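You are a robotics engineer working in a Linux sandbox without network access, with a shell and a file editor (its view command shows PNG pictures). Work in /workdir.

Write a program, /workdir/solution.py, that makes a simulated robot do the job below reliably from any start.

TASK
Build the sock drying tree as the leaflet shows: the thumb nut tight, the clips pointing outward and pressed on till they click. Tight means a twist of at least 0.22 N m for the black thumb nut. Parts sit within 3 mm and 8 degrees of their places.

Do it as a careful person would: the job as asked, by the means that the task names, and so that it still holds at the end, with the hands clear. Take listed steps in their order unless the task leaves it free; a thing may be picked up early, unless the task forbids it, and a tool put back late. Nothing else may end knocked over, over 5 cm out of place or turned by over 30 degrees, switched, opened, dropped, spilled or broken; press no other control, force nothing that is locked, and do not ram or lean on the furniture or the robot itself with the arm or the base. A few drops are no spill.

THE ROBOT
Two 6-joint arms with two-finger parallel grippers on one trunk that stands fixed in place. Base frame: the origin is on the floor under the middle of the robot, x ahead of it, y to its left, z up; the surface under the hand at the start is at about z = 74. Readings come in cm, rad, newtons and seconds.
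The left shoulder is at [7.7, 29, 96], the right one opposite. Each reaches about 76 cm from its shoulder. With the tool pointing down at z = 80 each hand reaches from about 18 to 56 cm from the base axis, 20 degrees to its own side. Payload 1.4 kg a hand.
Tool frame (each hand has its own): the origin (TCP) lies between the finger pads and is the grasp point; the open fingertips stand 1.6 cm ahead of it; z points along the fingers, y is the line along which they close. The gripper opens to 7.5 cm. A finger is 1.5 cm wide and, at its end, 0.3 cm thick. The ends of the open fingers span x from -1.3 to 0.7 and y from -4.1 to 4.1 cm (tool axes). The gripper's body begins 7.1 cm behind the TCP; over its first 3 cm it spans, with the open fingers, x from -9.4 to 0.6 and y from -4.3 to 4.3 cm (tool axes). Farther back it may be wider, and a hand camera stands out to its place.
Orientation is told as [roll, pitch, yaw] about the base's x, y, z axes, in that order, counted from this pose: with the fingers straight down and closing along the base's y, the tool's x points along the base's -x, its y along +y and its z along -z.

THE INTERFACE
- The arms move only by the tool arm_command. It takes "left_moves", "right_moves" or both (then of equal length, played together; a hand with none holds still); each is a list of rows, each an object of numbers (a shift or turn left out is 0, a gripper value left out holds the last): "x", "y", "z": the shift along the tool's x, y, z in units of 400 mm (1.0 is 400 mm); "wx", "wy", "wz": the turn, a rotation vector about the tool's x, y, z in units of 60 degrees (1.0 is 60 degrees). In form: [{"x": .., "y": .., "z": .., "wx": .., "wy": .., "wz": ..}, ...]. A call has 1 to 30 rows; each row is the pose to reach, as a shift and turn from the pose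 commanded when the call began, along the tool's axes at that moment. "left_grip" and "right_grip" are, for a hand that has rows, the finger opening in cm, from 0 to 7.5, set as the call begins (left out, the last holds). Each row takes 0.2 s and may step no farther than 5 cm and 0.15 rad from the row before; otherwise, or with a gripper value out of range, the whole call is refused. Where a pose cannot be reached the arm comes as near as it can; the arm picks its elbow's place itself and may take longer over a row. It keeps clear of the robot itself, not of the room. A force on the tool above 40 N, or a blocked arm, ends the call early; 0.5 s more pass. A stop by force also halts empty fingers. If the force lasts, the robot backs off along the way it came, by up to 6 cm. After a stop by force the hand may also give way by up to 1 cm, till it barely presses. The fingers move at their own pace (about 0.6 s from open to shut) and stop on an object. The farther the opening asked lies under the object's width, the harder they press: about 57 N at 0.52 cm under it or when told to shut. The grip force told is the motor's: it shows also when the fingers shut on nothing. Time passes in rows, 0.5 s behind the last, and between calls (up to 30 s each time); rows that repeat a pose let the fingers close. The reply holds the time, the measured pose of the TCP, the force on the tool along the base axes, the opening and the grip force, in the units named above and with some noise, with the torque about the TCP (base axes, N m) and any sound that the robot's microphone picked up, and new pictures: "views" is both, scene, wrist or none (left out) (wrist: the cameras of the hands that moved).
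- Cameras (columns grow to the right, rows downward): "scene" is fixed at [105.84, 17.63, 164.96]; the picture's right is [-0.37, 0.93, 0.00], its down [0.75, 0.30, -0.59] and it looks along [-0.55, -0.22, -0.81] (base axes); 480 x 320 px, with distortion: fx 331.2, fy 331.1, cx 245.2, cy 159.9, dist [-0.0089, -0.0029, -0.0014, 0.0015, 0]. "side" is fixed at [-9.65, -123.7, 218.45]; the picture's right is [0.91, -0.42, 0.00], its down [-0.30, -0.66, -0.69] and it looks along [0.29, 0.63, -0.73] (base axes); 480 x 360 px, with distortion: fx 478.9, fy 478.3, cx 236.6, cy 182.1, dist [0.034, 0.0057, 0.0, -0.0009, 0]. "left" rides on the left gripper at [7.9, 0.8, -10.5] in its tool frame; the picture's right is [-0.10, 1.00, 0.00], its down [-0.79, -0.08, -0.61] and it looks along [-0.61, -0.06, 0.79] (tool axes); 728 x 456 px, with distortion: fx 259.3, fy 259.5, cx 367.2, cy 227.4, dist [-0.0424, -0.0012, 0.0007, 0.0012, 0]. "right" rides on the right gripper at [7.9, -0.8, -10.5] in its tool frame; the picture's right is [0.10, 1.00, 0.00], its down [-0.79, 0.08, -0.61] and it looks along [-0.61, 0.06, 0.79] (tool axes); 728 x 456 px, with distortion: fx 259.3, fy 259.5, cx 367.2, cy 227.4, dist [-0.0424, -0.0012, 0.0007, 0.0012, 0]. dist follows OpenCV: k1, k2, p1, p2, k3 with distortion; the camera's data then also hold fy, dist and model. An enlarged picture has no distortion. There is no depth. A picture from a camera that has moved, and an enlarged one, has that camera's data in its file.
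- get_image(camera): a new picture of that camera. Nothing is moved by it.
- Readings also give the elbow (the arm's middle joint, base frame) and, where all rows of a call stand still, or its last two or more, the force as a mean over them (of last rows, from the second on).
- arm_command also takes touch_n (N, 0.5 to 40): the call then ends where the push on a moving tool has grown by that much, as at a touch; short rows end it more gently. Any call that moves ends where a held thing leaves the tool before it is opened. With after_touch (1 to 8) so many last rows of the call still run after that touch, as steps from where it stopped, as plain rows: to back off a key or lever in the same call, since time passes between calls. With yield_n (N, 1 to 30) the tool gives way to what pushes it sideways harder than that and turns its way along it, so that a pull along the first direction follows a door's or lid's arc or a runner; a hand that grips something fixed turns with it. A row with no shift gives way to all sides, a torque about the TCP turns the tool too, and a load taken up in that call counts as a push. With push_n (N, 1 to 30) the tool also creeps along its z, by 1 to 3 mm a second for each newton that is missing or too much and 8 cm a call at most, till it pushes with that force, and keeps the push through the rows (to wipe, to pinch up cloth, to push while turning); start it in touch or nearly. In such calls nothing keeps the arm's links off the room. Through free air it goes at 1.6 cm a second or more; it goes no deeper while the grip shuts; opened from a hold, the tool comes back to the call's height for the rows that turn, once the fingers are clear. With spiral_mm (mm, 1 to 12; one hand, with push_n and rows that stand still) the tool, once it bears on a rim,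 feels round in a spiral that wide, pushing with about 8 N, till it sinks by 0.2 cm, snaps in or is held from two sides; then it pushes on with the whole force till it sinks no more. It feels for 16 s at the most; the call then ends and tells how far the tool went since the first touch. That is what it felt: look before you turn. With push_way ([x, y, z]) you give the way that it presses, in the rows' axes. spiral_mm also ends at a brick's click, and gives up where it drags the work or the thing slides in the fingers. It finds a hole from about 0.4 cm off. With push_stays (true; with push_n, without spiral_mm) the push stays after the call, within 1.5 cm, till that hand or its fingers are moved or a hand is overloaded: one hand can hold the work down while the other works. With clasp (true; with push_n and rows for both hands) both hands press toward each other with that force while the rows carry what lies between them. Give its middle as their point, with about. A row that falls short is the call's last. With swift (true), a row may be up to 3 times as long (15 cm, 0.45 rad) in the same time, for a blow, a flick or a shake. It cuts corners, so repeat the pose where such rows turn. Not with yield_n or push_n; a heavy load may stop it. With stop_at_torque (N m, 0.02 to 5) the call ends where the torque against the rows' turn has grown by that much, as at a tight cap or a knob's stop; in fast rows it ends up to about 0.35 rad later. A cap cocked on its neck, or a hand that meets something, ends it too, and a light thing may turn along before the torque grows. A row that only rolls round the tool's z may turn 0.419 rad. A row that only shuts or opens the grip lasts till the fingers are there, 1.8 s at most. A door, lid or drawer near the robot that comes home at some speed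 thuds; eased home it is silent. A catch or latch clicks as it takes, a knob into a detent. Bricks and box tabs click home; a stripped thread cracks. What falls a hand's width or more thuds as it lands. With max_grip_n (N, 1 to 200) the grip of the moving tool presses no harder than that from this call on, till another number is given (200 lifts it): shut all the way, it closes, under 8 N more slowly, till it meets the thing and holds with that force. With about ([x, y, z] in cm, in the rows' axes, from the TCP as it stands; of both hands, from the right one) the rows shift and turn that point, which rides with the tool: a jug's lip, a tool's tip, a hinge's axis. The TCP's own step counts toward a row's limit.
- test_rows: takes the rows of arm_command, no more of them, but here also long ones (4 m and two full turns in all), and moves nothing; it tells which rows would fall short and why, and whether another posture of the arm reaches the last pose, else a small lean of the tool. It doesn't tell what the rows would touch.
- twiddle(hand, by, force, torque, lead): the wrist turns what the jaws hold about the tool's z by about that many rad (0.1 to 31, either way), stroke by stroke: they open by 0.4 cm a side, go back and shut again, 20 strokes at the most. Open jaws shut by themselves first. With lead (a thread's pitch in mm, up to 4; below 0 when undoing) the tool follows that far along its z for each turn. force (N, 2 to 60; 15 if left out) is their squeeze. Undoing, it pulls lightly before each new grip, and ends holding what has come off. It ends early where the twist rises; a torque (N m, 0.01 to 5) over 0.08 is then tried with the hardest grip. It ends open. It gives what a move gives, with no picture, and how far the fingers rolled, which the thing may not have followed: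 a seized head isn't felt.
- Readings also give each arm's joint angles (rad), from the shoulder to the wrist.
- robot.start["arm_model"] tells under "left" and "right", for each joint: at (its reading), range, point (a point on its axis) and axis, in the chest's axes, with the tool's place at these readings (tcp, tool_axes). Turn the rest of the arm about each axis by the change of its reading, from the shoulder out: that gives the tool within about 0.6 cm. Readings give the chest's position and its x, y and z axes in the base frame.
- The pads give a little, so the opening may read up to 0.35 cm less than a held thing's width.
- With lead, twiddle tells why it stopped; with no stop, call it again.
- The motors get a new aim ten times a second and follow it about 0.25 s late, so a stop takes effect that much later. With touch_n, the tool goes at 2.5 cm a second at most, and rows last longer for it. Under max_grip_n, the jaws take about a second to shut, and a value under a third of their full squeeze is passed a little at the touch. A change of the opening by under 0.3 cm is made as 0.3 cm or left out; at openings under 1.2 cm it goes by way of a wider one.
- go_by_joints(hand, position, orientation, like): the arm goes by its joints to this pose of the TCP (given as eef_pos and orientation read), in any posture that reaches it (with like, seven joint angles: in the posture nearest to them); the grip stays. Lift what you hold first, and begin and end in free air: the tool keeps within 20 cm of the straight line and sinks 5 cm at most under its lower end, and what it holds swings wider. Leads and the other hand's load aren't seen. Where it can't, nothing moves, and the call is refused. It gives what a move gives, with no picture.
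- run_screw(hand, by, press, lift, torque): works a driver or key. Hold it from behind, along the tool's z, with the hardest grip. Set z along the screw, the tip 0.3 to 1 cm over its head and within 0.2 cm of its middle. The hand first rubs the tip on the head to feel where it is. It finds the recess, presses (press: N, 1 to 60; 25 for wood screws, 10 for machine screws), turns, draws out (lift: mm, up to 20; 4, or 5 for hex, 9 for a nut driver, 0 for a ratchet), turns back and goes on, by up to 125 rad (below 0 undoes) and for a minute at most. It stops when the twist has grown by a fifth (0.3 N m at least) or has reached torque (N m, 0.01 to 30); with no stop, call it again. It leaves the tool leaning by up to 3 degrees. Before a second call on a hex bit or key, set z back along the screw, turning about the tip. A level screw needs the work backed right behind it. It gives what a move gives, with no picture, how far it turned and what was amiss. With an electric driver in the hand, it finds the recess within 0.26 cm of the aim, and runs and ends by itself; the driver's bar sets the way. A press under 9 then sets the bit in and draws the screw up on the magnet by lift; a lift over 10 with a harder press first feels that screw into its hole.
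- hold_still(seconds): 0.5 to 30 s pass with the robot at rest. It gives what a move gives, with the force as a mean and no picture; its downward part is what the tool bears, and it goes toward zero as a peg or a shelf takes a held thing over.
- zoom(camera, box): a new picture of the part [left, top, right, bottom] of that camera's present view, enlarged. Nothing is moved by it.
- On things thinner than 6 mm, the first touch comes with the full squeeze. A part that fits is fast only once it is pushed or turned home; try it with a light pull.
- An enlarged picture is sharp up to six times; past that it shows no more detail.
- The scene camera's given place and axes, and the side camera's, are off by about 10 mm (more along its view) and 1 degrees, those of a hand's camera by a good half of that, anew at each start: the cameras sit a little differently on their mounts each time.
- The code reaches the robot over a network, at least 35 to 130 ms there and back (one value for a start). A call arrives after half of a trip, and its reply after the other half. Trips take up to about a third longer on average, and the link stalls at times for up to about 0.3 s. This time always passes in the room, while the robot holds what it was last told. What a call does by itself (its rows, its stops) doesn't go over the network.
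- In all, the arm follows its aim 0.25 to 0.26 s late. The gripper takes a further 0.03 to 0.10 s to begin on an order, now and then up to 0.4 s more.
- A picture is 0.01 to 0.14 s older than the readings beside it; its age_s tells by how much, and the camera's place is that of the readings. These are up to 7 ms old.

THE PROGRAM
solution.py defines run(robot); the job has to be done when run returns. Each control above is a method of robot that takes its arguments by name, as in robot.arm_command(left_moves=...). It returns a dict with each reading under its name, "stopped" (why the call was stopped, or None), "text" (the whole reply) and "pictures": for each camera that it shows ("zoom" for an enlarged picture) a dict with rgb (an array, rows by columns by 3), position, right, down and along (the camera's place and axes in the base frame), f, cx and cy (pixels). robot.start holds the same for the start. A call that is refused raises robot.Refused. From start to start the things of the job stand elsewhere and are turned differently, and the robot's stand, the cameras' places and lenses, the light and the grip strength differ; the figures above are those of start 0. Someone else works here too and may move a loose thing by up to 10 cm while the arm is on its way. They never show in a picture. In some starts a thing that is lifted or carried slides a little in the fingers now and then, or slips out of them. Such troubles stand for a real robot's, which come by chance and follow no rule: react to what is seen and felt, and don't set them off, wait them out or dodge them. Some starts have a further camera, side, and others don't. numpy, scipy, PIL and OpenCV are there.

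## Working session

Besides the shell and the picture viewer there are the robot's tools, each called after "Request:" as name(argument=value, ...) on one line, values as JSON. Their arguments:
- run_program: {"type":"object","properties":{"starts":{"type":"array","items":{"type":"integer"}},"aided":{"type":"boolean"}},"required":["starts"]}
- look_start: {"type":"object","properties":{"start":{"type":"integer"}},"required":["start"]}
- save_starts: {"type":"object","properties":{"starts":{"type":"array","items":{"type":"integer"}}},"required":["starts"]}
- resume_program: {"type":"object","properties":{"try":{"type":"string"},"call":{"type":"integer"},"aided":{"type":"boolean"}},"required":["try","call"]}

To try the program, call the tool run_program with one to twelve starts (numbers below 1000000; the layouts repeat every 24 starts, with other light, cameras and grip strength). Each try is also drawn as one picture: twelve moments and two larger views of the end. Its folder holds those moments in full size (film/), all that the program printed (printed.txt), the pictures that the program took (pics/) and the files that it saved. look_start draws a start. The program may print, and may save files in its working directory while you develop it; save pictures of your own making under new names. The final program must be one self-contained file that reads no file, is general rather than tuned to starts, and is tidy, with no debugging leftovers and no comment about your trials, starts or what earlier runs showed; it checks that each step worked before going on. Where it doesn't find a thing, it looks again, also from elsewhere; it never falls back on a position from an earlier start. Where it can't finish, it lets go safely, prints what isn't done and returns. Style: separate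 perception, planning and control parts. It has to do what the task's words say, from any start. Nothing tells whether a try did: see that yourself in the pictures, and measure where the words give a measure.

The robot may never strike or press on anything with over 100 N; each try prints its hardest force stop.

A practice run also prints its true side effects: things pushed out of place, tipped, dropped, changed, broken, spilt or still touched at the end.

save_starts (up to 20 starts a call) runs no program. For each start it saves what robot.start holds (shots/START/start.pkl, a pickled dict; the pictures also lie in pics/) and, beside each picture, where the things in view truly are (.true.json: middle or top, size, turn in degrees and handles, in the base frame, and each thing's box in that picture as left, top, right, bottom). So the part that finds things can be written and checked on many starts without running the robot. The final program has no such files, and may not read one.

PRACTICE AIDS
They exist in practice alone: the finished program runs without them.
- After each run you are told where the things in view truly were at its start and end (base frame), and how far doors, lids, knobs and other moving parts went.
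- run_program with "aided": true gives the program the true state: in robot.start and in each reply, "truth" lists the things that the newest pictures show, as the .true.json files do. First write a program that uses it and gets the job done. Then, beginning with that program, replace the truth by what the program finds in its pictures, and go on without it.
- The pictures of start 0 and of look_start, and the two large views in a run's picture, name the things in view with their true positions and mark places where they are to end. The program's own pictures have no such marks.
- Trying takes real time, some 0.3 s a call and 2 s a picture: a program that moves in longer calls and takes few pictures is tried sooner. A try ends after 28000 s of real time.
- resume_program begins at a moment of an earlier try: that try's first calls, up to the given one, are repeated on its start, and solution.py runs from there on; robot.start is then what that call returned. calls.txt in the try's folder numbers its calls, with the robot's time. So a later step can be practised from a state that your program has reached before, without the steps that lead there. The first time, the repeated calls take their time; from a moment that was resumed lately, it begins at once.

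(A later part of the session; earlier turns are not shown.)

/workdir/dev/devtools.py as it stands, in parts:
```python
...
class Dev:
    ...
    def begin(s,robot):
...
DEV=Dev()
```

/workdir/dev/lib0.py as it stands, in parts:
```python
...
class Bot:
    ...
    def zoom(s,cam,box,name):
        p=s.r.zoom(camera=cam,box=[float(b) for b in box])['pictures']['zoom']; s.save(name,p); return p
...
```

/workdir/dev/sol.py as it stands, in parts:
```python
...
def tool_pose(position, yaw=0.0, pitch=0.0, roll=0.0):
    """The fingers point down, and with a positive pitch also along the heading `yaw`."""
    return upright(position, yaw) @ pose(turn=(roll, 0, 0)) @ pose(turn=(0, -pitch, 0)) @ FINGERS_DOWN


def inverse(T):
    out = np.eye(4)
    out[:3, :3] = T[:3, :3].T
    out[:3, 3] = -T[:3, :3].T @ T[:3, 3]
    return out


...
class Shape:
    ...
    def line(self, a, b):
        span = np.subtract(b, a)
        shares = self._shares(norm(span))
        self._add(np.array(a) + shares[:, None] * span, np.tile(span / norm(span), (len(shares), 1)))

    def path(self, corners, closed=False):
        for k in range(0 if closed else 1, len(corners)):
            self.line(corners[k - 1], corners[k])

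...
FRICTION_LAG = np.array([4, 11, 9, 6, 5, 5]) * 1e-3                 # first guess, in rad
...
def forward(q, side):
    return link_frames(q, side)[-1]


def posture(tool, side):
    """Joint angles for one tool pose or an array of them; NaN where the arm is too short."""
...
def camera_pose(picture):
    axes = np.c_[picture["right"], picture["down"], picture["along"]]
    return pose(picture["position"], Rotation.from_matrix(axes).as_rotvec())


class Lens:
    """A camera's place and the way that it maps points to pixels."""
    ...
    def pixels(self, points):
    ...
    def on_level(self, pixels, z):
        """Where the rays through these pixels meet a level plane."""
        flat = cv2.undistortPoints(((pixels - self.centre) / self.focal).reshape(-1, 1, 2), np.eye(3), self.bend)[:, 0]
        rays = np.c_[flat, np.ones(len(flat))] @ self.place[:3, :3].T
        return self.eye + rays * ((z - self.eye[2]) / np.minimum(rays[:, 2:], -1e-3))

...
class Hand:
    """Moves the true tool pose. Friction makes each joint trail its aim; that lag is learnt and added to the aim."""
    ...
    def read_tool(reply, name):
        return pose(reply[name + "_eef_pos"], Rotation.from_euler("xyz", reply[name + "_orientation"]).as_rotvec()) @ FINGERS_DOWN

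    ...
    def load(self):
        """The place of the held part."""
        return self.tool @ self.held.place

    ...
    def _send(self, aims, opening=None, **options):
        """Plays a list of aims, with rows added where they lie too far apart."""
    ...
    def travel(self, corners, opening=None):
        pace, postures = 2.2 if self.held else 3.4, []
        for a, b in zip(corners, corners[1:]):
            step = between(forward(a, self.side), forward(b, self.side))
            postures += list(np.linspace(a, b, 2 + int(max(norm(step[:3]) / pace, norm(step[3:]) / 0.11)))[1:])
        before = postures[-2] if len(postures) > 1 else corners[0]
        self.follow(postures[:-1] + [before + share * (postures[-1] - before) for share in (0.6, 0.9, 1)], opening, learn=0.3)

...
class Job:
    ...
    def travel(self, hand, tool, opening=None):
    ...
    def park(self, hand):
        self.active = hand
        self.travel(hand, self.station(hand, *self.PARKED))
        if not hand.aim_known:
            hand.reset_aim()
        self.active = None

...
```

View /workdir/runs/013_start6/film.png

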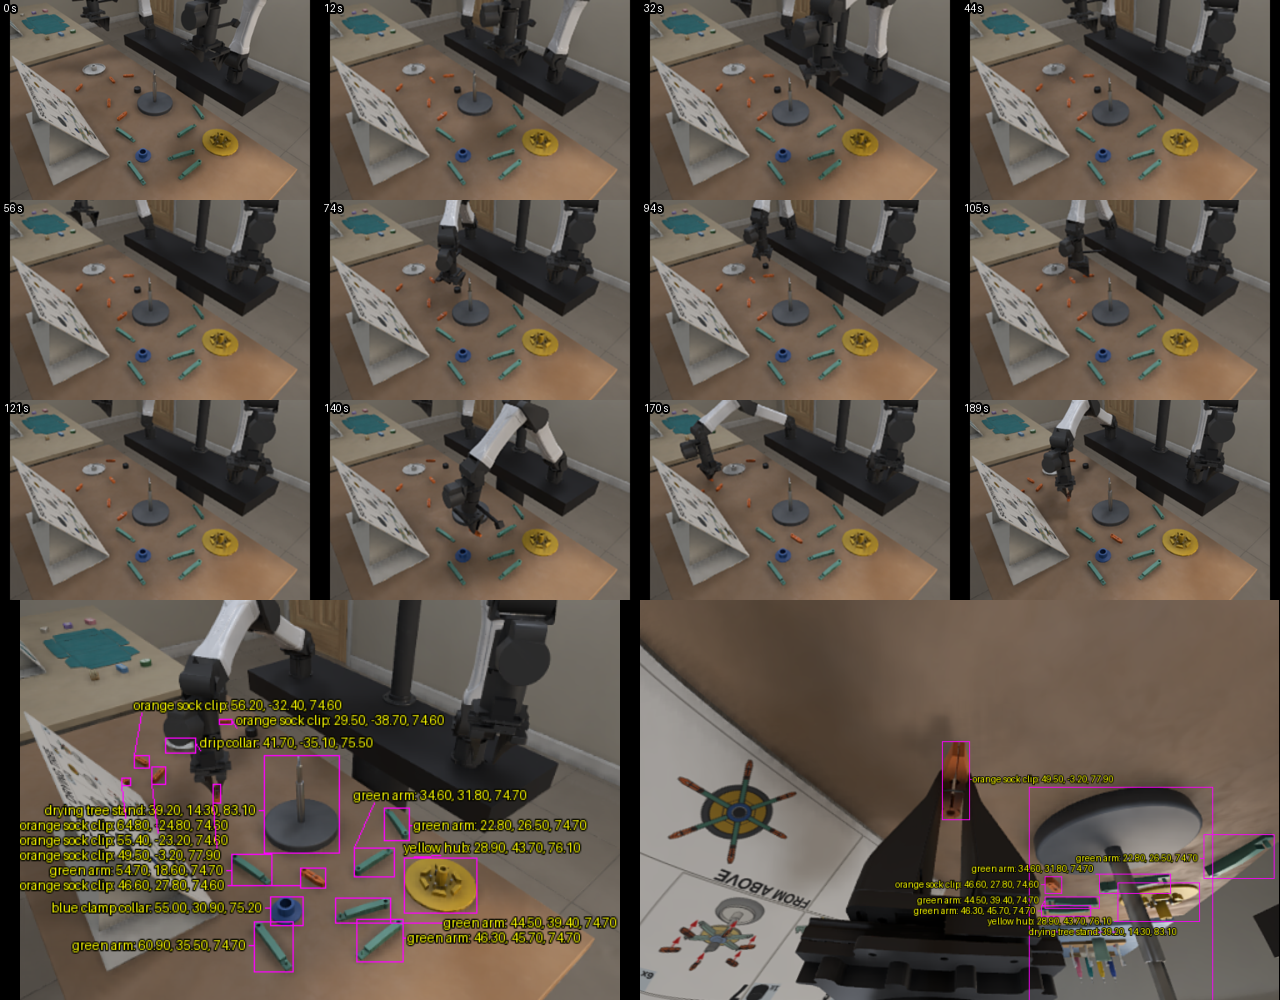

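```bash
cd /workdir; grep -E "stand" runs/013_start6/dbg/log.txt | cut -c1-200; cat > /tmp/t.py <<'E'
import pickle,numpy as np,matplotlib
E
python3 /tmp/t.py; cat > /tmp/t.py <<'E'
import pickle,numpy as np,cv2
np.set_printoptions(precision=1,suppress=True,linewidth=200)
R=pickle.load(open('/workdir/runs/014_start0/fric.pkl','rb'))
im=np.full((800,1500,3),255,np.uint8)
col=dict(ramp=(0,0,0),step=(0,0,255),rest=(255,0,255),d1=(255,0,0),d2=(0,160,0),d3=(200,200,0),d4=(0,160,255))
L=[4,11,9,6,5,5]
for j in range(6):
    P=lambda a,q:(int(j%3*500+250+a*1000/L[j]*55),int(j//3*400+200-q*1000/L[j]*42))
    cv2.line(im,P(-L[j]*.004,-L[j]*.004),P(L[j]*.004,L[j]*.004),(200,200,200)); last=None
    for t,a,q,f in R:
        p=P(a[-1][j],q[j]); cv2.circle(im,p,2,col[t],-1)
        if t=='ramp' and last: cv2.line(im,last,p,(0,0,0))
        last=p
cv2.imwrite('/workdir/v.png',im)
for t in ('d1','d2','d3','d4'):
    e=np.array([q-a[-1] for tt,a,q,f in R if tt==t])*1000; print(t,e.mean(0),e.std(0))
print(np.array([R[i][2]-R[i-1][2] for i in range(len(R)) if R[i][0]=='rest'])*1000)
E
python3 /tmp/t.py
```

```text
  20 glance 14 ['stand', 'hub', 'arm', 'arm', 'clamp collar', 'clip', 'clip']
  21 fit 15 new stand OK seen 65.4 out 0.95 det 0.91 col 1.00 at [40.04 14.23 74.14] yaw -0.1 tilt 0.1 d [-1.63  0.2   1.36] [ 0.03 -0.06 -0.11]
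  61 glance 46 ['stand', 'arm', 'arm', 'arm', 'arm', 'arm', 'clamp collar', 'thumb nut', 'thumb nut', 'clip', 'clip', 'clip', 'clip']
  62 fit 47 stand OK seen 77.4 out 0.97 det 0.93 col 1.00 at [39.18 12.64 72.2 ] yaw -0.6 tilt 2.5 d [ -8.12 -11.94 -18.08] [-1.76  1.78 -0.5 ]
  98 ## thing stand [40.12 13.93 74.01] yaw -0.1 tilt 0.0 2 
 182 ## TROUBLE there is no room to lay the clip down ['build', 'set_up_stand', 'put_down']
d1 [ 2.   3.  -0.4  1.8 -1.9 -0.4] [1.1 1.8 1.4 2.3 1.5 1.5]
d2 [ 2.9  2.1 -1.2  1.6 -1.6 -0.5] [0.9 2.  2.1 2.1 1.1 1.3]
d3 [ 2.6  2.1  1.5  0.5 -2.1  0.1] [1.2 2.1 1.8 1.5 1.9 1.4]
d4 [ 3.1  1.4  0.4  2.  -1.9  1.4] [0.9 1.9 2.9 3.2 1.2 1.9]
[[ 0.9 -0.9  0.8  0.1 -0.2  0.9]
 [ 0.   0.  -0.4  0.4  0.   0. ]
 [ 0.   0.   0.   0.   0.   0. ]
 [ 0.   0.   0.   0.   0.   0. ]
 [ 0.   0.  -0.4  0.4  0.   0. ]
 [ 0.7  1.4 -2.   2.4 -0.8  0.6]
 [ 0.   0.   0.   0.   0.   0. ]
 [-0.9  0.6 -1.2  1.2  2.2 -0.9]
 [ 0.2 -0.2  0.3 -0.1 -0.1  0.2]
 [ 1.1  1.3 -1.8  1.8 -2.8  1. ]]Traceback (most recent call last):
  File "/tmp/t.py", line 1, in <module>
    import pickle,numpy as np,matplotlib
ModuleNotFoundError: No module named 'matplotlib'
```

View /workdir/v.png

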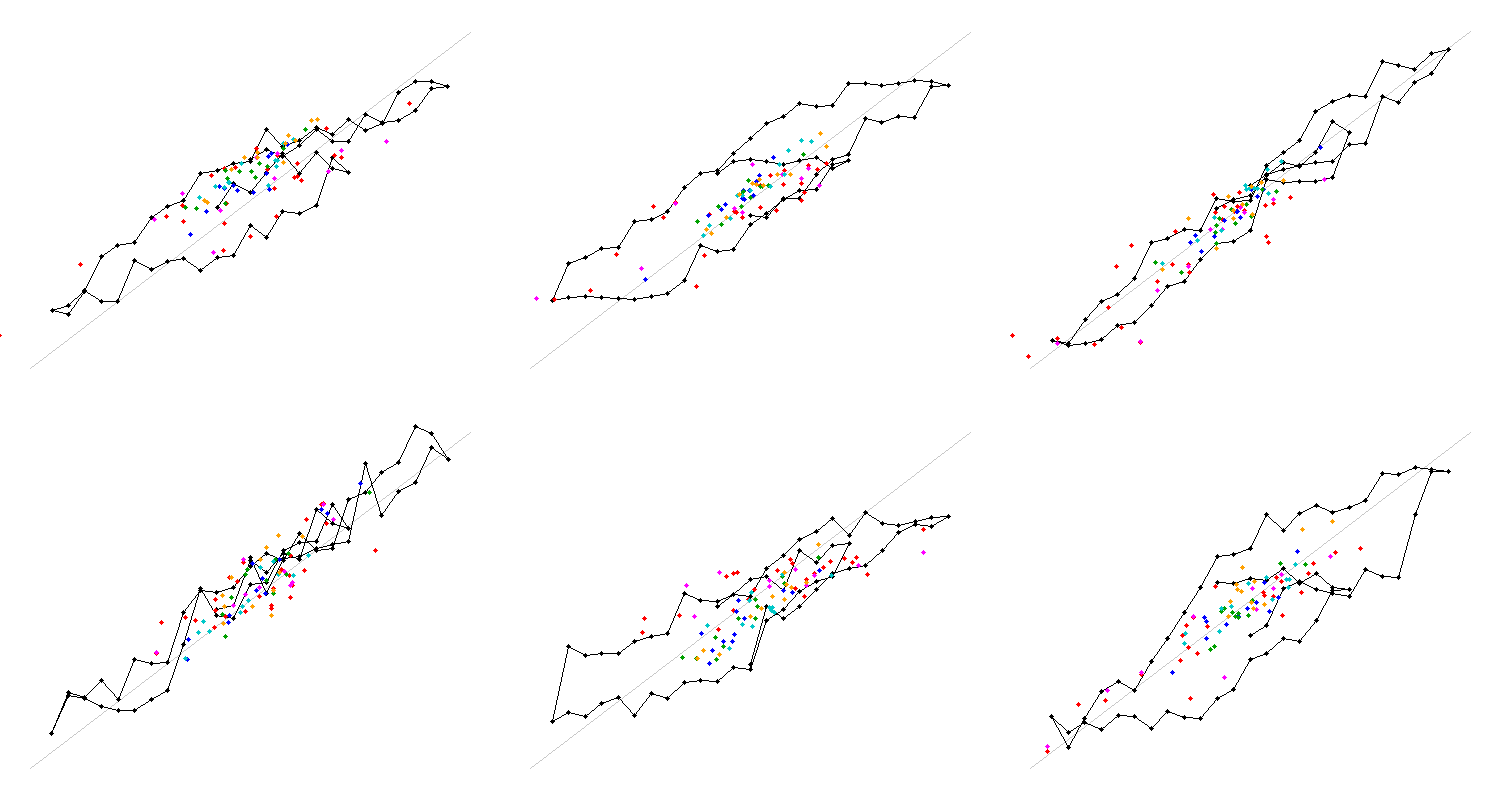

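```bash
cd /workdir; cat > dev/x_fric.py <<'E'
import sys,pickle; sys.path.insert(0,'/workdir/dev')
from sol import *
def run(robot):
    robot=DEV.begin(robot); job=Job(robot); h=job.hands[0]; rng=np.random.default_rng(1); R=[]
    job.park(job.hands[1]); job.travel(h,tool_pose((40,4,96),-0.3,0.25))
    base=h.aim.copy(); last={}
    c=h._call
    def call(*a,**k): r=c(*a,**k); last['r']=r; return r
    h._call=call
    def go(tag,aims):
        h._send(list(aims)); r=last['r']; p=robot.zoom(camera='left',box=[304,60,425,136])['pictures']['zoom']
        R.append((tag,np.array(aims)-base,h.q-base,np.array(r['left_joint angles'])-base,posture(camera_pose(p)@inverse(h.given_mount),1)-base,Hand.read_tool(r,'left'),camera_pose(p),cv2.cvtColor(p['rgb'],cv2.COLOR_RGB2GRAY),p['f']))
    for k in list(range(0,10))+list(range(10,-10,-1))+list(range(-10,1)): go('ramp',[base+k*FRICTION_LAG*0.3])
    for k in range(4): go('rest',[base]*3)
    for k in range(10):
        a=rng.normal(0,0.7,6)*FRICTION_LAG; n=28
        go('d1',[base+a+FRICTION_LAG*(2.2+(0.2-2.2)*i/n)*(-1)**(i//2) for i in range(n)]+[base+a])
    pickle.dump((base,h.given_mount,R),open('fric.pkl','wb'))
E
cp dev/x_fric.py solution.py
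```

```text
(no output)
```

Request:
run_program(starts=[0])

```text
start 0: the program crashed; ended at 5 s after 4 calls; force stops 0; side effects: none; picture: runs/015_start0/film.png
truly, at the start (base frame, cm): drying tree stand middle [45.0, -7.0, 83.1], turned -90.0 degrees; drip collar middle [51.2, -53.8, 75.5], turned -176.0 degrees; yellow hub middle [39.9, 33.2, 76.1], turned -117.0 degrees; green arm middle [30.8, -4.1, 74.7], turned 66.0 degrees; green arm middle [41.1, 4.9, 74.7], turned 12.0 degrees; green arm middle [52.6, 18.7, 74.7], turned -106.0 degrees; green arm middle [67.5, 37.4, 74.7], turned -11.0 degrees; green arm middle [30.8, 13.9, 74.7], turned -54.0 degrees; green arm middle [63.2, 15.4, 74.7], turned 98.0 degrees; blue clamp collar middle [59.6, 29.8, 75.2], turned 164.0 degrees; orange sock clip middle [34.7, -23.9, 74.6], turned -8.0 degrees; orange sock clip middle [54.8, 8.5, 74.6], turned 67.0 degrees; orange sock clip middle [49.5, -24.5, 74.6], turned 10.0 degrees; orange sock clip middle [56.0, -18.6, 74.6], turned -17.0 degrees; orange sock clip middle [62.3, -43.8, 74.6], turned -9.0 degrees; orange sock clip middle [63.1, -15.4, 74.6], turned 75.0 degrees
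truly, at the end (base frame, cm): drying tree stand middle [45.0, -7.0, 83.1], turned -90.0 degrees; drip collar middle [51.2, -53.8, 75.5], turned -176.0 degrees; yellow hub middle [39.9, 33.2, 76.1], turned -117.0 degrees; green arm middle [30.8, -4.1, 74.7], turned 66.0 degrees; green arm middle [41.1, 4.9, 74.7], turned 12.0 degrees; green arm middle [52.6, 18.7, 74.7], turned -106.0 degrees; green arm middle [67.5, 37.4, 74.7], turned -11.0 degrees; green arm middle [30.8, 13.9, 74.7], turned -54.0 degrees; green arm middle [63.2, 15.4, 74.7], turned 98.0 degrees; blue clamp collar middle [59.6, 29.8, 75.2], turned 164.0 degrees; orange sock clip middle [34.7, -23.9, 74.6], turned -8.0 degrees; orange sock clip middle [54.8, 8.5, 74.6], turned 67.0 degrees; orange sock clip middle [49.5, -24.5, 74.6], turned 10.0 degrees; orange sock clip middle [56.0, -18.6, 74.6], turned -17.0 degrees; orange sock clip middle [62.3, -43.8, 74.6], turned -9.0 degrees; orange sock clip middle [63.1, -15.4, 74.6], turned 75.0 degrees
Traceback (most recent call last):
  File "solution.py", line 13, in run
    for k in list(range(0,10))+list(range(10,-10,-1))+list(range(-10,1)): go('ramp',[base+k*FRICTION_LAG*0.3])
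                                                                          ~~^^^^^^^^^^^^^^^^^^^^^^^^^^^^^^^^^^
  File "solution.py", line 12, in go
    R.append((tag,np.array(aims)-base,h.q-base,np.array(r['left_joint angles'])-base,posture(camera_pose(p)@inverse(h.given_mount),1)-base,Hand.read_tool(r,'left'),camera_pose(p),cv2.cvtColor(p['rgb'],cv2.COLOR_RGB2GRAY),p['f']))
                                               ~~~~~~~~~~~~~~~~~~~~~~~~~~~~~~~~^~~~~
ValueError: operands could not be broadcast together with shapes (7,) (6,)
```

```bash
cd /workdir; cat > /tmp/t.py <<'E'
import pickle,numpy as np,cv2,sys
sys.path.insert(0,'/workdir/dev')
from sol import *
np.set_printoptions(precision=1,suppress=True,linewidth=220)
base,mount,R=pickle.load(open('/workdir/runs/015_start0/fric.pkl','rb'))
for t,a,q,j,qc,T,C,im,f in R[:24]+R[41:]: print(t,a[-1]*1000,'eef',q*1000,'jnt',j*1000,'cam',qc*1000)
cv2.imwrite('v.png',np.hstack([R[0][7],R[10][7]]))
E
python3 /tmp/t.py
```

```text
Traceback (most recent call last):
  File "/tmp/t.py", line 5, in <module>
    base,mount,R=pickle.load(open('/workdir/runs/015_start0/fric.pkl','rb'))
                             ~~~~^^^^^^^^^^^^^^^^^^^^^^^^^^^^^^^^^^^^^^^^^^
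FileNotFoundError: [Errno 2] No such file or directory: '/workdir/runs/015_start0/fric.pkl'
```

```bash
cd /workdir; sed -i "s/np.array(r\['left_joint angles'\])-base/np.array(r['left_joint angles'])/" dev/x_fric.py; cp dev/x_fric.py solution.py
```

```text
(no output)
```

Request:
run_program(starts=[0])

```text
start 0: the program ran to its end; ended at 109 s after 112 calls; force stops 0; side effects: none; picture: runs/016_start0/film.png
truly, at the start (base frame, cm): drying tree stand middle [45.0, -7.0, 83.1], turned -90.0 degrees; drip collar middle [51.2, -53.8, 75.5], turned -176.0 degrees; yellow hub middle [39.9, 33.2, 76.1], turned -117.0 degrees; green arm middle [30.8, -4.1, 74.7], turned 66.0 degrees; green arm middle [41.1, 4.9, 74.7], turned 12.0 degrees; green arm middle [52.6, 18.7, 74.7], turned -106.0 degrees; green arm middle [67.5, 37.4, 74.7], turned -11.0 degrees; green arm middle [30.8, 13.9, 74.7], turned -54.0 degrees; green arm middle [63.2, 15.4, 74.7], turned 98.0 degrees; blue clamp collar middle [59.6, 29.8, 75.2], turned 164.0 degrees; orange sock clip middle [34.7, -23.9, 74.6], turned -8.0 degrees; orange sock clip middle [54.8, 8.5, 74.6], turned 67.0 degrees; orange sock clip middle [49.5, -24.5, 74.6], turned 10.0 degrees; orange sock clip middle [56.0, -18.6, 74.6], turned -17.0 degrees; orange sock clip middle [62.3, -43.8, 74.6], turned -9.0 degrees; orange sock clip middle [63.1, -15.4, 74.6], turned 75.0 degrees
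truly, at the end (base frame, cm): drying tree stand middle [45.0, -7.0, 83.1], turned -90.0 degrees; drip collar middle [51.2, -53.8, 75.5], turned -176.0 degrees; yellow hub middle [39.9, 33.2, 76.1], turned -117.0 degrees; green arm middle [30.8, -4.1, 74.7], turned 66.0 degrees; green arm middle [41.1, 4.9, 74.7], turned 12.0 degrees; green arm middle [52.6, 18.7, 74.7], turned -106.0 degrees; green arm middle [67.5, 37.4, 74.7], turned -11.0 degrees; green arm middle [30.8, 13.9, 74.7], turned -54.0 degrees; green arm middle [63.2, 15.4, 74.7], turned 98.0 degrees; blue clamp collar middle [59.6, 29.8, 75.2], turned 164.0 degrees; orange sock clip middle [34.7, -23.9, 74.6], turned -8.0 degrees; orange sock clip middle [54.8, 8.5, 74.6], turned 67.0 degrees; orange sock clip middle [49.5, -24.5, 74.6], turned 10.0 degrees; orange sock clip middle [56.0, -18.6, 74.6], turned -17.0 degrees; orange sock clip middle [62.3, -43.8, 74.6], turned -9.0 degrees; orange sock clip middle [63.1, -15.4, 74.6], turned 75.0 degrees
```

```bash
cd /workdir; cat > /tmp/t.py <<'E'
import pickle,numpy as np,cv2,sys
sys.path.insert(0,'/workdir/dev')
from sol import *
np.set_printoptions(precision=1,suppress=True,linewidth=220)
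base,mount,R=pickle.load(open('/workdir/runs/016_start0/fric.pkl','rb'))
print(base.tolist(),R[0][3].tolist())
for t,a,q,j,qc,T,C,im,f in R[:16]+R[41:]: print(t,a[-1]*1000,'eef',q*1000,'jnt',(j-R[0][3])[[0,1,3,4,5,6]]*1000,'cam',qc*1000)
cv2.imwrite('v.png',np.hstack([R[0][7],R[10][7]]))
E
python3 /tmp/t.py
```

```text
[-0.6556484717391018, 0.5665686021262022, 1.1518272248182861, 1.16828209901137, 0.09062974898364935, -0.3365588739129887] [0.651, 0.557, 0.0, 1.157, 1.171, 1.655, 0.34]
ramp [0. 0. 0. 0. 0. 0.] eef [  4.1 -10.9   6.3   1.4  -6.5  -3.9] jnt [0. 0. 0. 0. 0. 0.] cam [  4.4 -10.5   6.2   2.4  -6.1  -2.3]
ramp [1.2 3.3 2.7 1.8 1.5 1.5] eef [ 4.8 -4.4  6.3  2.4 -6.5  1. ] jnt [ 0.  3.  2. -2.  0. -3.] cam [ 4.  -5.5  8.3  1.3 -5.9  0.8]
ramp [2.4 6.6 5.4 3.6 3.  3. ] eef [ 5.  -0.1  4.5  8.4 -6.4  0.4] jnt [ 0.  8.  0.  5.  1. -3.] cam [ 4.6 -1.4  7.1  6.6 -4.2  0.6]
ramp [3.6 9.9 8.1 5.4 4.5 4.5] eef [ 4.4 -0.9 11.6  4.5 -2.8 -0.4] jnt [ 0.  8.  5.  2.  3. -3.] cam [ 4.6 -1.3 13.1  4.3 -2.3 -0. ]
ramp [ 4.8 13.2 10.8  7.2  6.   6. ] eef [ 6.1  2.4 11.6  6.9 -1.6 -1.1] jnt [-2. 12.  7.  4.  5. -3.] cam [ 5.7  2.5 11.9  6.4 -1.6  0.5]
ramp [ 6.  16.5 13.5  9.   7.5  7.5] eef [ 6.7  1.4 13.6  4.9 -1.3 -0.5] jnt [-2. 12.  7.  4.  5. -3.] cam [ 6.1  2.7 11.7  6.2 -0.5  0.4]
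ramp [ 7.2 19.8 16.2 10.8  9.   9. ] eef [ 8.5 15.2 11.9 15.6  0.2  6.2] jnt [-3. 24.  9. 12.  7. -8.] cam [ 7.6 15.  14.6 13.6  2.1  6.9]
ramp [ 8.4 23.1 18.9 12.6 10.5 10.5] eef [ 8.7 18.1 12.4 16.7  3.9  6.1] jnt [ -3.  26.   9.  12.  10. -10.] cam [ 8.1 16.2 15.8 14.1  4.5  7.3]
ramp [ 9.6 26.4 21.6 14.4 12.  12. ] eef [ 9.5 16.9 20.6 12.2  5.   6.7] jnt [ -5.  28.  14.  11.  12. -10.] cam [ 8.7 17.2 19.9 13.1  5.7  7.2]
ramp [10.8 29.7 24.3 16.2 13.5 13.5] eef [ 6.9 18.3 25.3 12.5  8.2  5.5] jnt [ -2.  28.  19.  11.  14. -10.] cam [ 8.1 18.2 24.2 12.7  8.4  7.3]
ramp [12. 33. 27. 18. 15. 15.] eef [ 9.3 27.8 20.3 24.6  7.3  6.7] jnt [ -5.  38.  14.  23.  14. -10.] cam [ 9.1 28.3 19.5 25.2  7.7  8.5]
ramp [10.8 29.7 24.3 16.2 13.5 13.5] eef [ 9.6 27.  20.5 15.3  9.6  7.7] jnt [ -5.  36.  14.  14.  17. -10.] cam [ 8.5 28.2 18.5 16.4 10.9  8. ]
ramp [ 9.6 26.4 21.6 14.4 12.  12. ] eef [ 8.3 26.3 19.6 17.5  8.1  8.4] jnt [ -3.  36.  12.  18.  15. -10.] cam [ 8.3 28.5 17.  19.1 10.3  8.4]
ramp [ 8.4 23.1 18.9 12.6 10.5 10.5] eef [ 8.  28.8 15.  15.  10.   7.4] jnt [ -3.  36.  11.  12.  17. -10.] cam [ 7.4 28.3 15.7 14.1 10.8  8.3]
ramp [ 7.2 19.8 16.2 10.8  9.   9. ] eef [ 5.7 26.9 13.6 16.3 10.7  7.3] jnt [ -2.  36.   7.  14.  17. -10.] cam [ 5.6 27.1 14.2 15.9 11.1  8.5]
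ramp [ 6.  16.5 13.5  9.   7.5  7.5] eef [ 5.9 26.2 13.8 11.4  9.8  6. ] jnt [ -2.  36.   7.   9.  15. -10.] cam [ 6.2 27.4 13.1 11.3 10.1  8.1]
rest [0. 0. 0. 0. 0. 0.] eef [-3.  -9.9 -2.7 -0.2 -3.6 -4.9] jnt [ 7.  0. -9. -2.  1.  0.] cam [ -2.8 -10.2  -1.3  -1.   -4.2  -3.3]
rest [0. 0. 0. 0. 0. 0.] eef [-3.  -9.9 -2.7 -0.2 -3.6 -4.9] jnt [ 7.  0. -9. -2.  1.  0.] cam [ -2.8 -10.2  -1.3  -1.   -4.2  -3.3]
rest [0. 0. 0. 0. 0. 0.] eef [-3.  -9.9 -2.7 -0.2 -3.6 -4.9] jnt [ 7.  0. -9. -2.  1.  0.] cam [ -2.8 -10.2  -1.3  -1.   -4.2  -3.3]
rest [0. 0. 0. 0. 0. 0.] eef [-3.  -9.9 -2.7 -0.2 -3.6 -4.9] jnt [ 7.  0. -9. -2.  1.  0.] cam [ -2.8 -10.2  -1.3  -1.   -4.2  -3.3]
d1 [ 1.   6.3  2.1 -5.5  3.2  1.6] eef [ 2.  10.7  4.8 -9.3  1.8 -1. ] jnt [  2.  19.   2. -12.   8.  -3.] cam [ 2.4  9.   6.9 -8.1  2.7  0.4]
d1 [-1.5  4.5  2.3  1.2  0.1  1.9] eef [-0.4  5.3  6.8  1.1 -2.4  0.9] jnt [ 5. 14.  4. -2.  3. -5.] cam [-0.7  4.3  7.7  1.  -2.4  2.4]
d1 [-2.1 -1.3 -3.   2.5  0.1 -1. ] eef [-0.7 -2.3 -2.   6.9 -2.3 -4.2] jnt [ 5.  7. -7.  4.  5.  0.] cam [-1.2 -3.3 -0.3  5.8 -0.9 -3.2]
d1 [-2.2 -2.   0.1 -1.2  4.5  3.5] eef [-1.8 -1.2 -0.8 -2.3  5.4  0.2] jnt [ 5.  8. -7. -5. 12. -3.] cam [-2.2 -0.6 -1.4 -1.6  5.8  0.5]
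d1 [ -7.6 -14.5  -1.1  -1.8   0.7   0.8] eef [ -7.2 -13.9   3.3  -5.2  -3.2   0.9] jnt [12. -5. -2. -9.  3. -5.] cam [ -8.2 -15.7   6.4  -6.5  -2.5   2.3]
d1 [ 5.9 -8.6 -2.4  8.6  2.3  2.3] eef [ 3.5 -6.1  5.   6.6  2.7  0.6] jnt [ 0.  3.  0.  4.  8. -5.] cam [ 4.5 -6.1  5.1  8.8  2.7  2.5]
d1 [ -1.4 -12.7   1.1   0.5  -4.3  -2.4] eef [ 1.2 -9.9  4.4  2.3 -6.6 -3.7] jnt [3. 0. 0. 0. 0. 0.] cam [-0.4 -9.1  3.   3.8 -5.3 -2.9]
d1 [-0.2 -7.3 -0.6  0.4  0.1 -1.8] eef [-1.3 -6.8  5.4 -5.1 -1.  -3.9] jnt [ 5.  3. -2. -5.  5.  0.] cam [-0.5 -5.6  3.7 -3.3 -0.3 -2.7]
d1 [ 1.7  6.9  2.  -3.4  2.6 -1.8] eef [ 4.   5.6  4.7 -2.2 -1.8 -2.1] jnt [ 0. 15. -2. -3.  5.  0.] cam [ 3.1  6.2  4.7 -1.1  0.3 -2. ]
d1 [ 2.5 -8.3  5.8 -0.1 -4.4 -1.1] eef [ 3.2 -7.3  6.1  4.9 -5.3 -2.4] jnt [ 0.  2.  0.  2.  0. -3.] cam [ 4.7 -6.7  5.2  4.9 -6.1 -0. ]
```

```bash
cd /workdir; cat > /tmp/t.py <<'E'
import pickle,numpy as np,cv2,sys,json
sys.path.insert(0,'/workdir/dev')
from sol import *
np.set_printoptions(precision=1,suppress=True,linewidth=220)
base,mount,R=pickle.load(open('/workdir/runs/016_start0/fric.pkl','rb'))
import glob; f=sorted(glob.glob('runs/016_start0/pics/*zoom.json'))[3]; J=json.load(open(f)); print(J)
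E
python3 /tmp/t.py
```

```text
{'position': [30.62, 7.76, 104.08], 'right': [0.3859, 0.9221, 0.028], 'down': [0.5557, -0.2566, 0.7908], 'along': [0.7363, -0.2896, -0.6115], 'f': 1480.6, 'cx': 380.8, 'cy': 978.0, 'age_s': 0.07}
```

View /workdir/v.png

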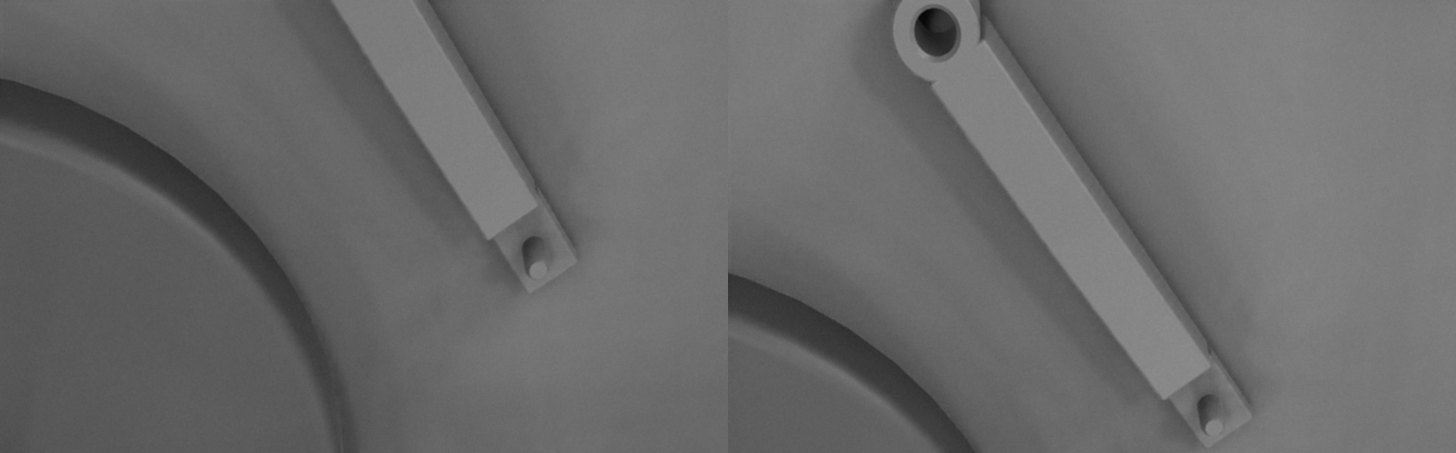

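```bash
cd /workdir; cat > /tmp/t.py <<'E'
import pickle,numpy as np,cv2,sys,json
sys.path.insert(0,'/workdir/dev')
from sol import *
np.set_printoptions(precision=1,suppress=True,linewidth=220)
base,mount,R=pickle.load(open('/workdir/runs/016_start0/fric.pkl','rb'))
tpl=R[0][7][215:290,495:570]; K=dict(rgb=np.zeros((456,728,3)),f=1480.6,cx=380.8,cy=978.0)
X=Lens(K,R[0][6]).on_level(np.array([[532.,252.]]),74.7)
out=[]
j0=R[0][3]
for t,a,q,j,qc,T,C,im,f in R:
    m=cv2.matchTemplate(im,tpl,cv2.TM_CCOEFF_NORMED); y,x=np.unravel_index(m.argmax(),m.shape)
    if m.max()<.9 or x in(0,m.shape[1]-1) or y in(0,m.shape[0]-1): continue
    u=np.array([x+37+.5*(m[y,x-1]-m[y,x+1])/(m[y,x-1]-2*m[y,x]+m[y,x+1]),y+37+.5*(m[y-1,x]-m[y+1,x])/(m[y-1,x]-2*m[y,x]+m[y+1,x])])
    qj=base+R[0][4]+(j-j0)[[0,1,3,4,5,6]]*[-1,1,1,1,1,-1]
    e=[u-Lens(K,c).pixels(X)[0] for c in (C,T@mount,forward(qj,1)@mount,forward(base+a[-1],1)@mount)]
    out.append(np.r_[u,np.concatenate(e)]); print(t,u,*e)
out=np.array(out); print(out.std(0)); print(np.diff(out,axis=0).std(0)/1.41)
E
python3 /tmp/t.py
```

```text
ramp [532. 252.] [-0. -0.] [-2.6  2.1] [-0. -0.] [-1.7  2.7]
ramp [530.2 264.3] [-0.  -1.5] [ 0.5 -0.8] [-0.8  5.3] [ 5.7 -2.6]
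ramp [523.7 279.5] [ 1.4 -2.8] [-1.6 -3.5] [-0.8 -0.1] [ 8.3 -4.9]
ramp [519.7 288.9] [ 2.6 -4.3] [ 0.4 -1.8] [-0.5  3.1] [ 13.3 -12.9]
ramp [515.5 300.5] [ 3.7 -1.3] [ 4.5 -1.6] [ 6.6 -2.2] [ 17.9 -18.7]
ramp [514.  299.2] [ 4.9 -1.7] [ 4.3 -1.5] [ 5.1 -3.6] [ 25.1 -37.3]
ramp [499.1 343.8] [ 7.1 -4.7] [ 5.8 -2.9] [ 5.  -5.7] [18.7 -9.8]
ramp [494.8 352.9] [ 9.7 -1.6] [ 9.9 -1.8] [6.8 0.8] [ 23. -18.]
ramp [491.3 362.3] [11.1 -2.3] [11.4 -1.7] [13.5 -4. ] [ 27.8 -25.6]
ramp [485.6 376.4] [10.8 -0. ] [ 7.9 -3.5] [ 7.  -3.4] [ 30.3 -28.5]
ramp [479.7 410. ] [12.6 -1.4] [12.  -1.5] [13.7 -1.9] [ 32.4 -11.9]
ramp [479.  389.7] [10.2  1.2] [10.5  0.1] [12.8  2.4] [ 23.7 -15.3]
ramp [477.1 391.6] [7.9 0.2] [4.2 0.3] [ 4.3 -0.3] [13.6  3.7]
ramp [480.7 377.7] [6.6 1.1] [ 6.6 -0.1] [7.2 2.4] [8.8 6.9]
ramp [480.5 374.6] [3.2 0.4] [2.4 1.1] [4.  5.6] [ 0.2 20.9]
ramp [483.7 362.7] [2.7 0.6] [1.4 0.7] [0.6 3.7] [-5.1 26.2]
ramp [483.3 362.7] [-0.9  0.6] [-2.5  1.1] [-4.1  4.2] [-14.3  43.5]
ramp [487.5 348.7] [-2.  0.] [-4.2  2.2] [-2.6  1.1] [-18.9  46.8]
ramp [488.7 338.4] [-3.7  0.9] [-4.5  0.8] [-4.9  2.9] [-26.7  54. ]
ramp [491.4 320.7] [-3.3  1.2] [-4.5  0.3] [-2.9  5.2] [-33.1  53.8]
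ramp [501.6 292.5] [-4.8  0.2] [-7.4 -0.2] [-2.7  0.4] [-32.2  43.2]
ramp [508.8 284.7] [-4.4 -0. ] [-5.2  2. ] [-4.8  2.4] [-34.3  53.1]
ramp [519.1 260.3] [-5.4  1.6] [-5.6  0.6] [-7.   1.9] [-33.6  46.5]
ramp [528.7 238.5] [-4.9  1.8] [-4.8  1.9] [-6.1  3. ] [-33.7  42.5]
ramp [536.7 227.4] [-4.7  0.4] [-4.6 -0.3] [-5.5  0.6] [-35.5  49.4]
ramp [552.8 179.3] [-5.9  1.5] [-7.8  1.7] [-6.1  0.2] [-29.4  19.4]
ramp [553.4 171.4] [-7.9  0.5] [-7.4 -0.7] [-7.   7.6] [-39.   29.6]
ramp [568.5 167.6] [-7.   1.5] [-6.3  1.8] [-6.6  2. ] [-34.2  44.1]
ramp [575.9 159.5] [-5.9  2.1] [-9.1  2.5] [-5.7  1.3] [-37.3  54.5]
ramp [589.1 129. ] [-6.1  2. ] [-8.4  1.3] [-4.8  5.4] [-34.7  42.5]
ramp [597.8 113.5] [-6.4  1.2] [-6.4 -0.1] [-5.2  1.2] [-36.8  45.7]
ramp [602.4 114.9] [-3.2  0.8] [-4.5  2.4] [-4.1  5.4] [-21.4  28.4]
ramp [602.2 116.2] [-1.7  0.8] [-3.7  3.2] [-4.3  6.7] [-11.   11.1]
ramp [599.7 126.5] [-0.   1.1] [1.8 0.8] [ 1.3 -0.5] [-3.  3.]
ramp [592.5 157.4] [ 5.7 -2.7] [5.6 1.2] [ 9.1 -0.2] [ 0.1 15.7]
ramp [591.1 160.6] [3.  1.1] [2.2 1.1] [ 7.1 -2.4] [8.9 0.7]
ramp [588.9 166.7] [5.8 0.1] [4.5 2. ] [5.8 1.3] [ 16.7 -11.3]
ramp [580.5 179.9] [9. 2.] [6.8 1.3] [8.6 1.8] [ 18.1 -16.1]
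ramp [571.5 208. ] [ 4.3 11.5] [4. 5.] [4.6 7.2] [18.9 -5.8]
ramp [568.7 212. ] [10.7  1.5] [8.9 1. ] [10.5  0.5] [ 25.6 -19.6]
ramp [562.3 224.3] [9.8 0.1] [8.2 1.5] [8.6 3.2] [ 28.6 -25. ]
rest [562.3 224.3] [10.1 -0.4] [10.4  0.9] [9.4 0.9] [ 28.6 -25. ]
rest [562.3 224.3] [10.1 -0.4] [10.4  0.9] [9.4 0.9] [ 28.6 -25. ]
rest [562.3 224.3] [10.1 -0.4] [10.4  0.9] [9.4 0.9] [ 28.6 -25. ]
rest [562.3 224.3] [10.1 -0.4] [10.4  0.9] [9.4 0.9] [ 28.5 -24.9]
d1 [529.3 258.9] [ 5.7 -8.7] [ 0.7 -4.1] [ 3.7 -7.9] [2.2 4.9]
d1 [537.7 284.9] [4.3 0.9] [4.3 1.1] [ 4.2 -3. ] [ 4.1 16.4]
d1 [539.5 256.8] [4.2 0.6] [2.4 0. ] [5.3 1.4] [ 0.9 12.3]
d1 [530.7 238.5] [0.6 0.9] [0.5 1.6] [3.9 6.1] [ 0.2 -1.8]
d1 [563.1 221.7] [ 3.2 -0.5] [3.1 1.2] [2.1 5.8] [9.4 9.1]
d1 [516.  256.6] [  6.2 -11.5] [ 2.  -6.5] [ 3.3 -6.4] [ 4.  15.7]
d1 [548.1 249.8] [ 6.2 -0.8] [6.7 0.1] [ 9.4 -3.2] [ 1.4 20.6]
d1 [540.2 239.8] [ 3.  -0.9] [-1.   0.1] [ 1.8 -0.3] [4.6 6.7]
d1 [531.3 272.1] [ 7.4 -0.4] [4.8 2.6] [7.6 3.3] [ 5.3 11.9]
d1 [534.6 265.1] [5.7 2.6] [3.7 0.7] [5.1 4.7] [ 0.1 15.7]
[38.2 79.8  5.8  2.9  6.   1.9  6.   3.4 22.5 26.3]
[ 8.4 13.3  1.7  2.5  2.3  1.6  2.5  2.9  4.8  8.4]
```

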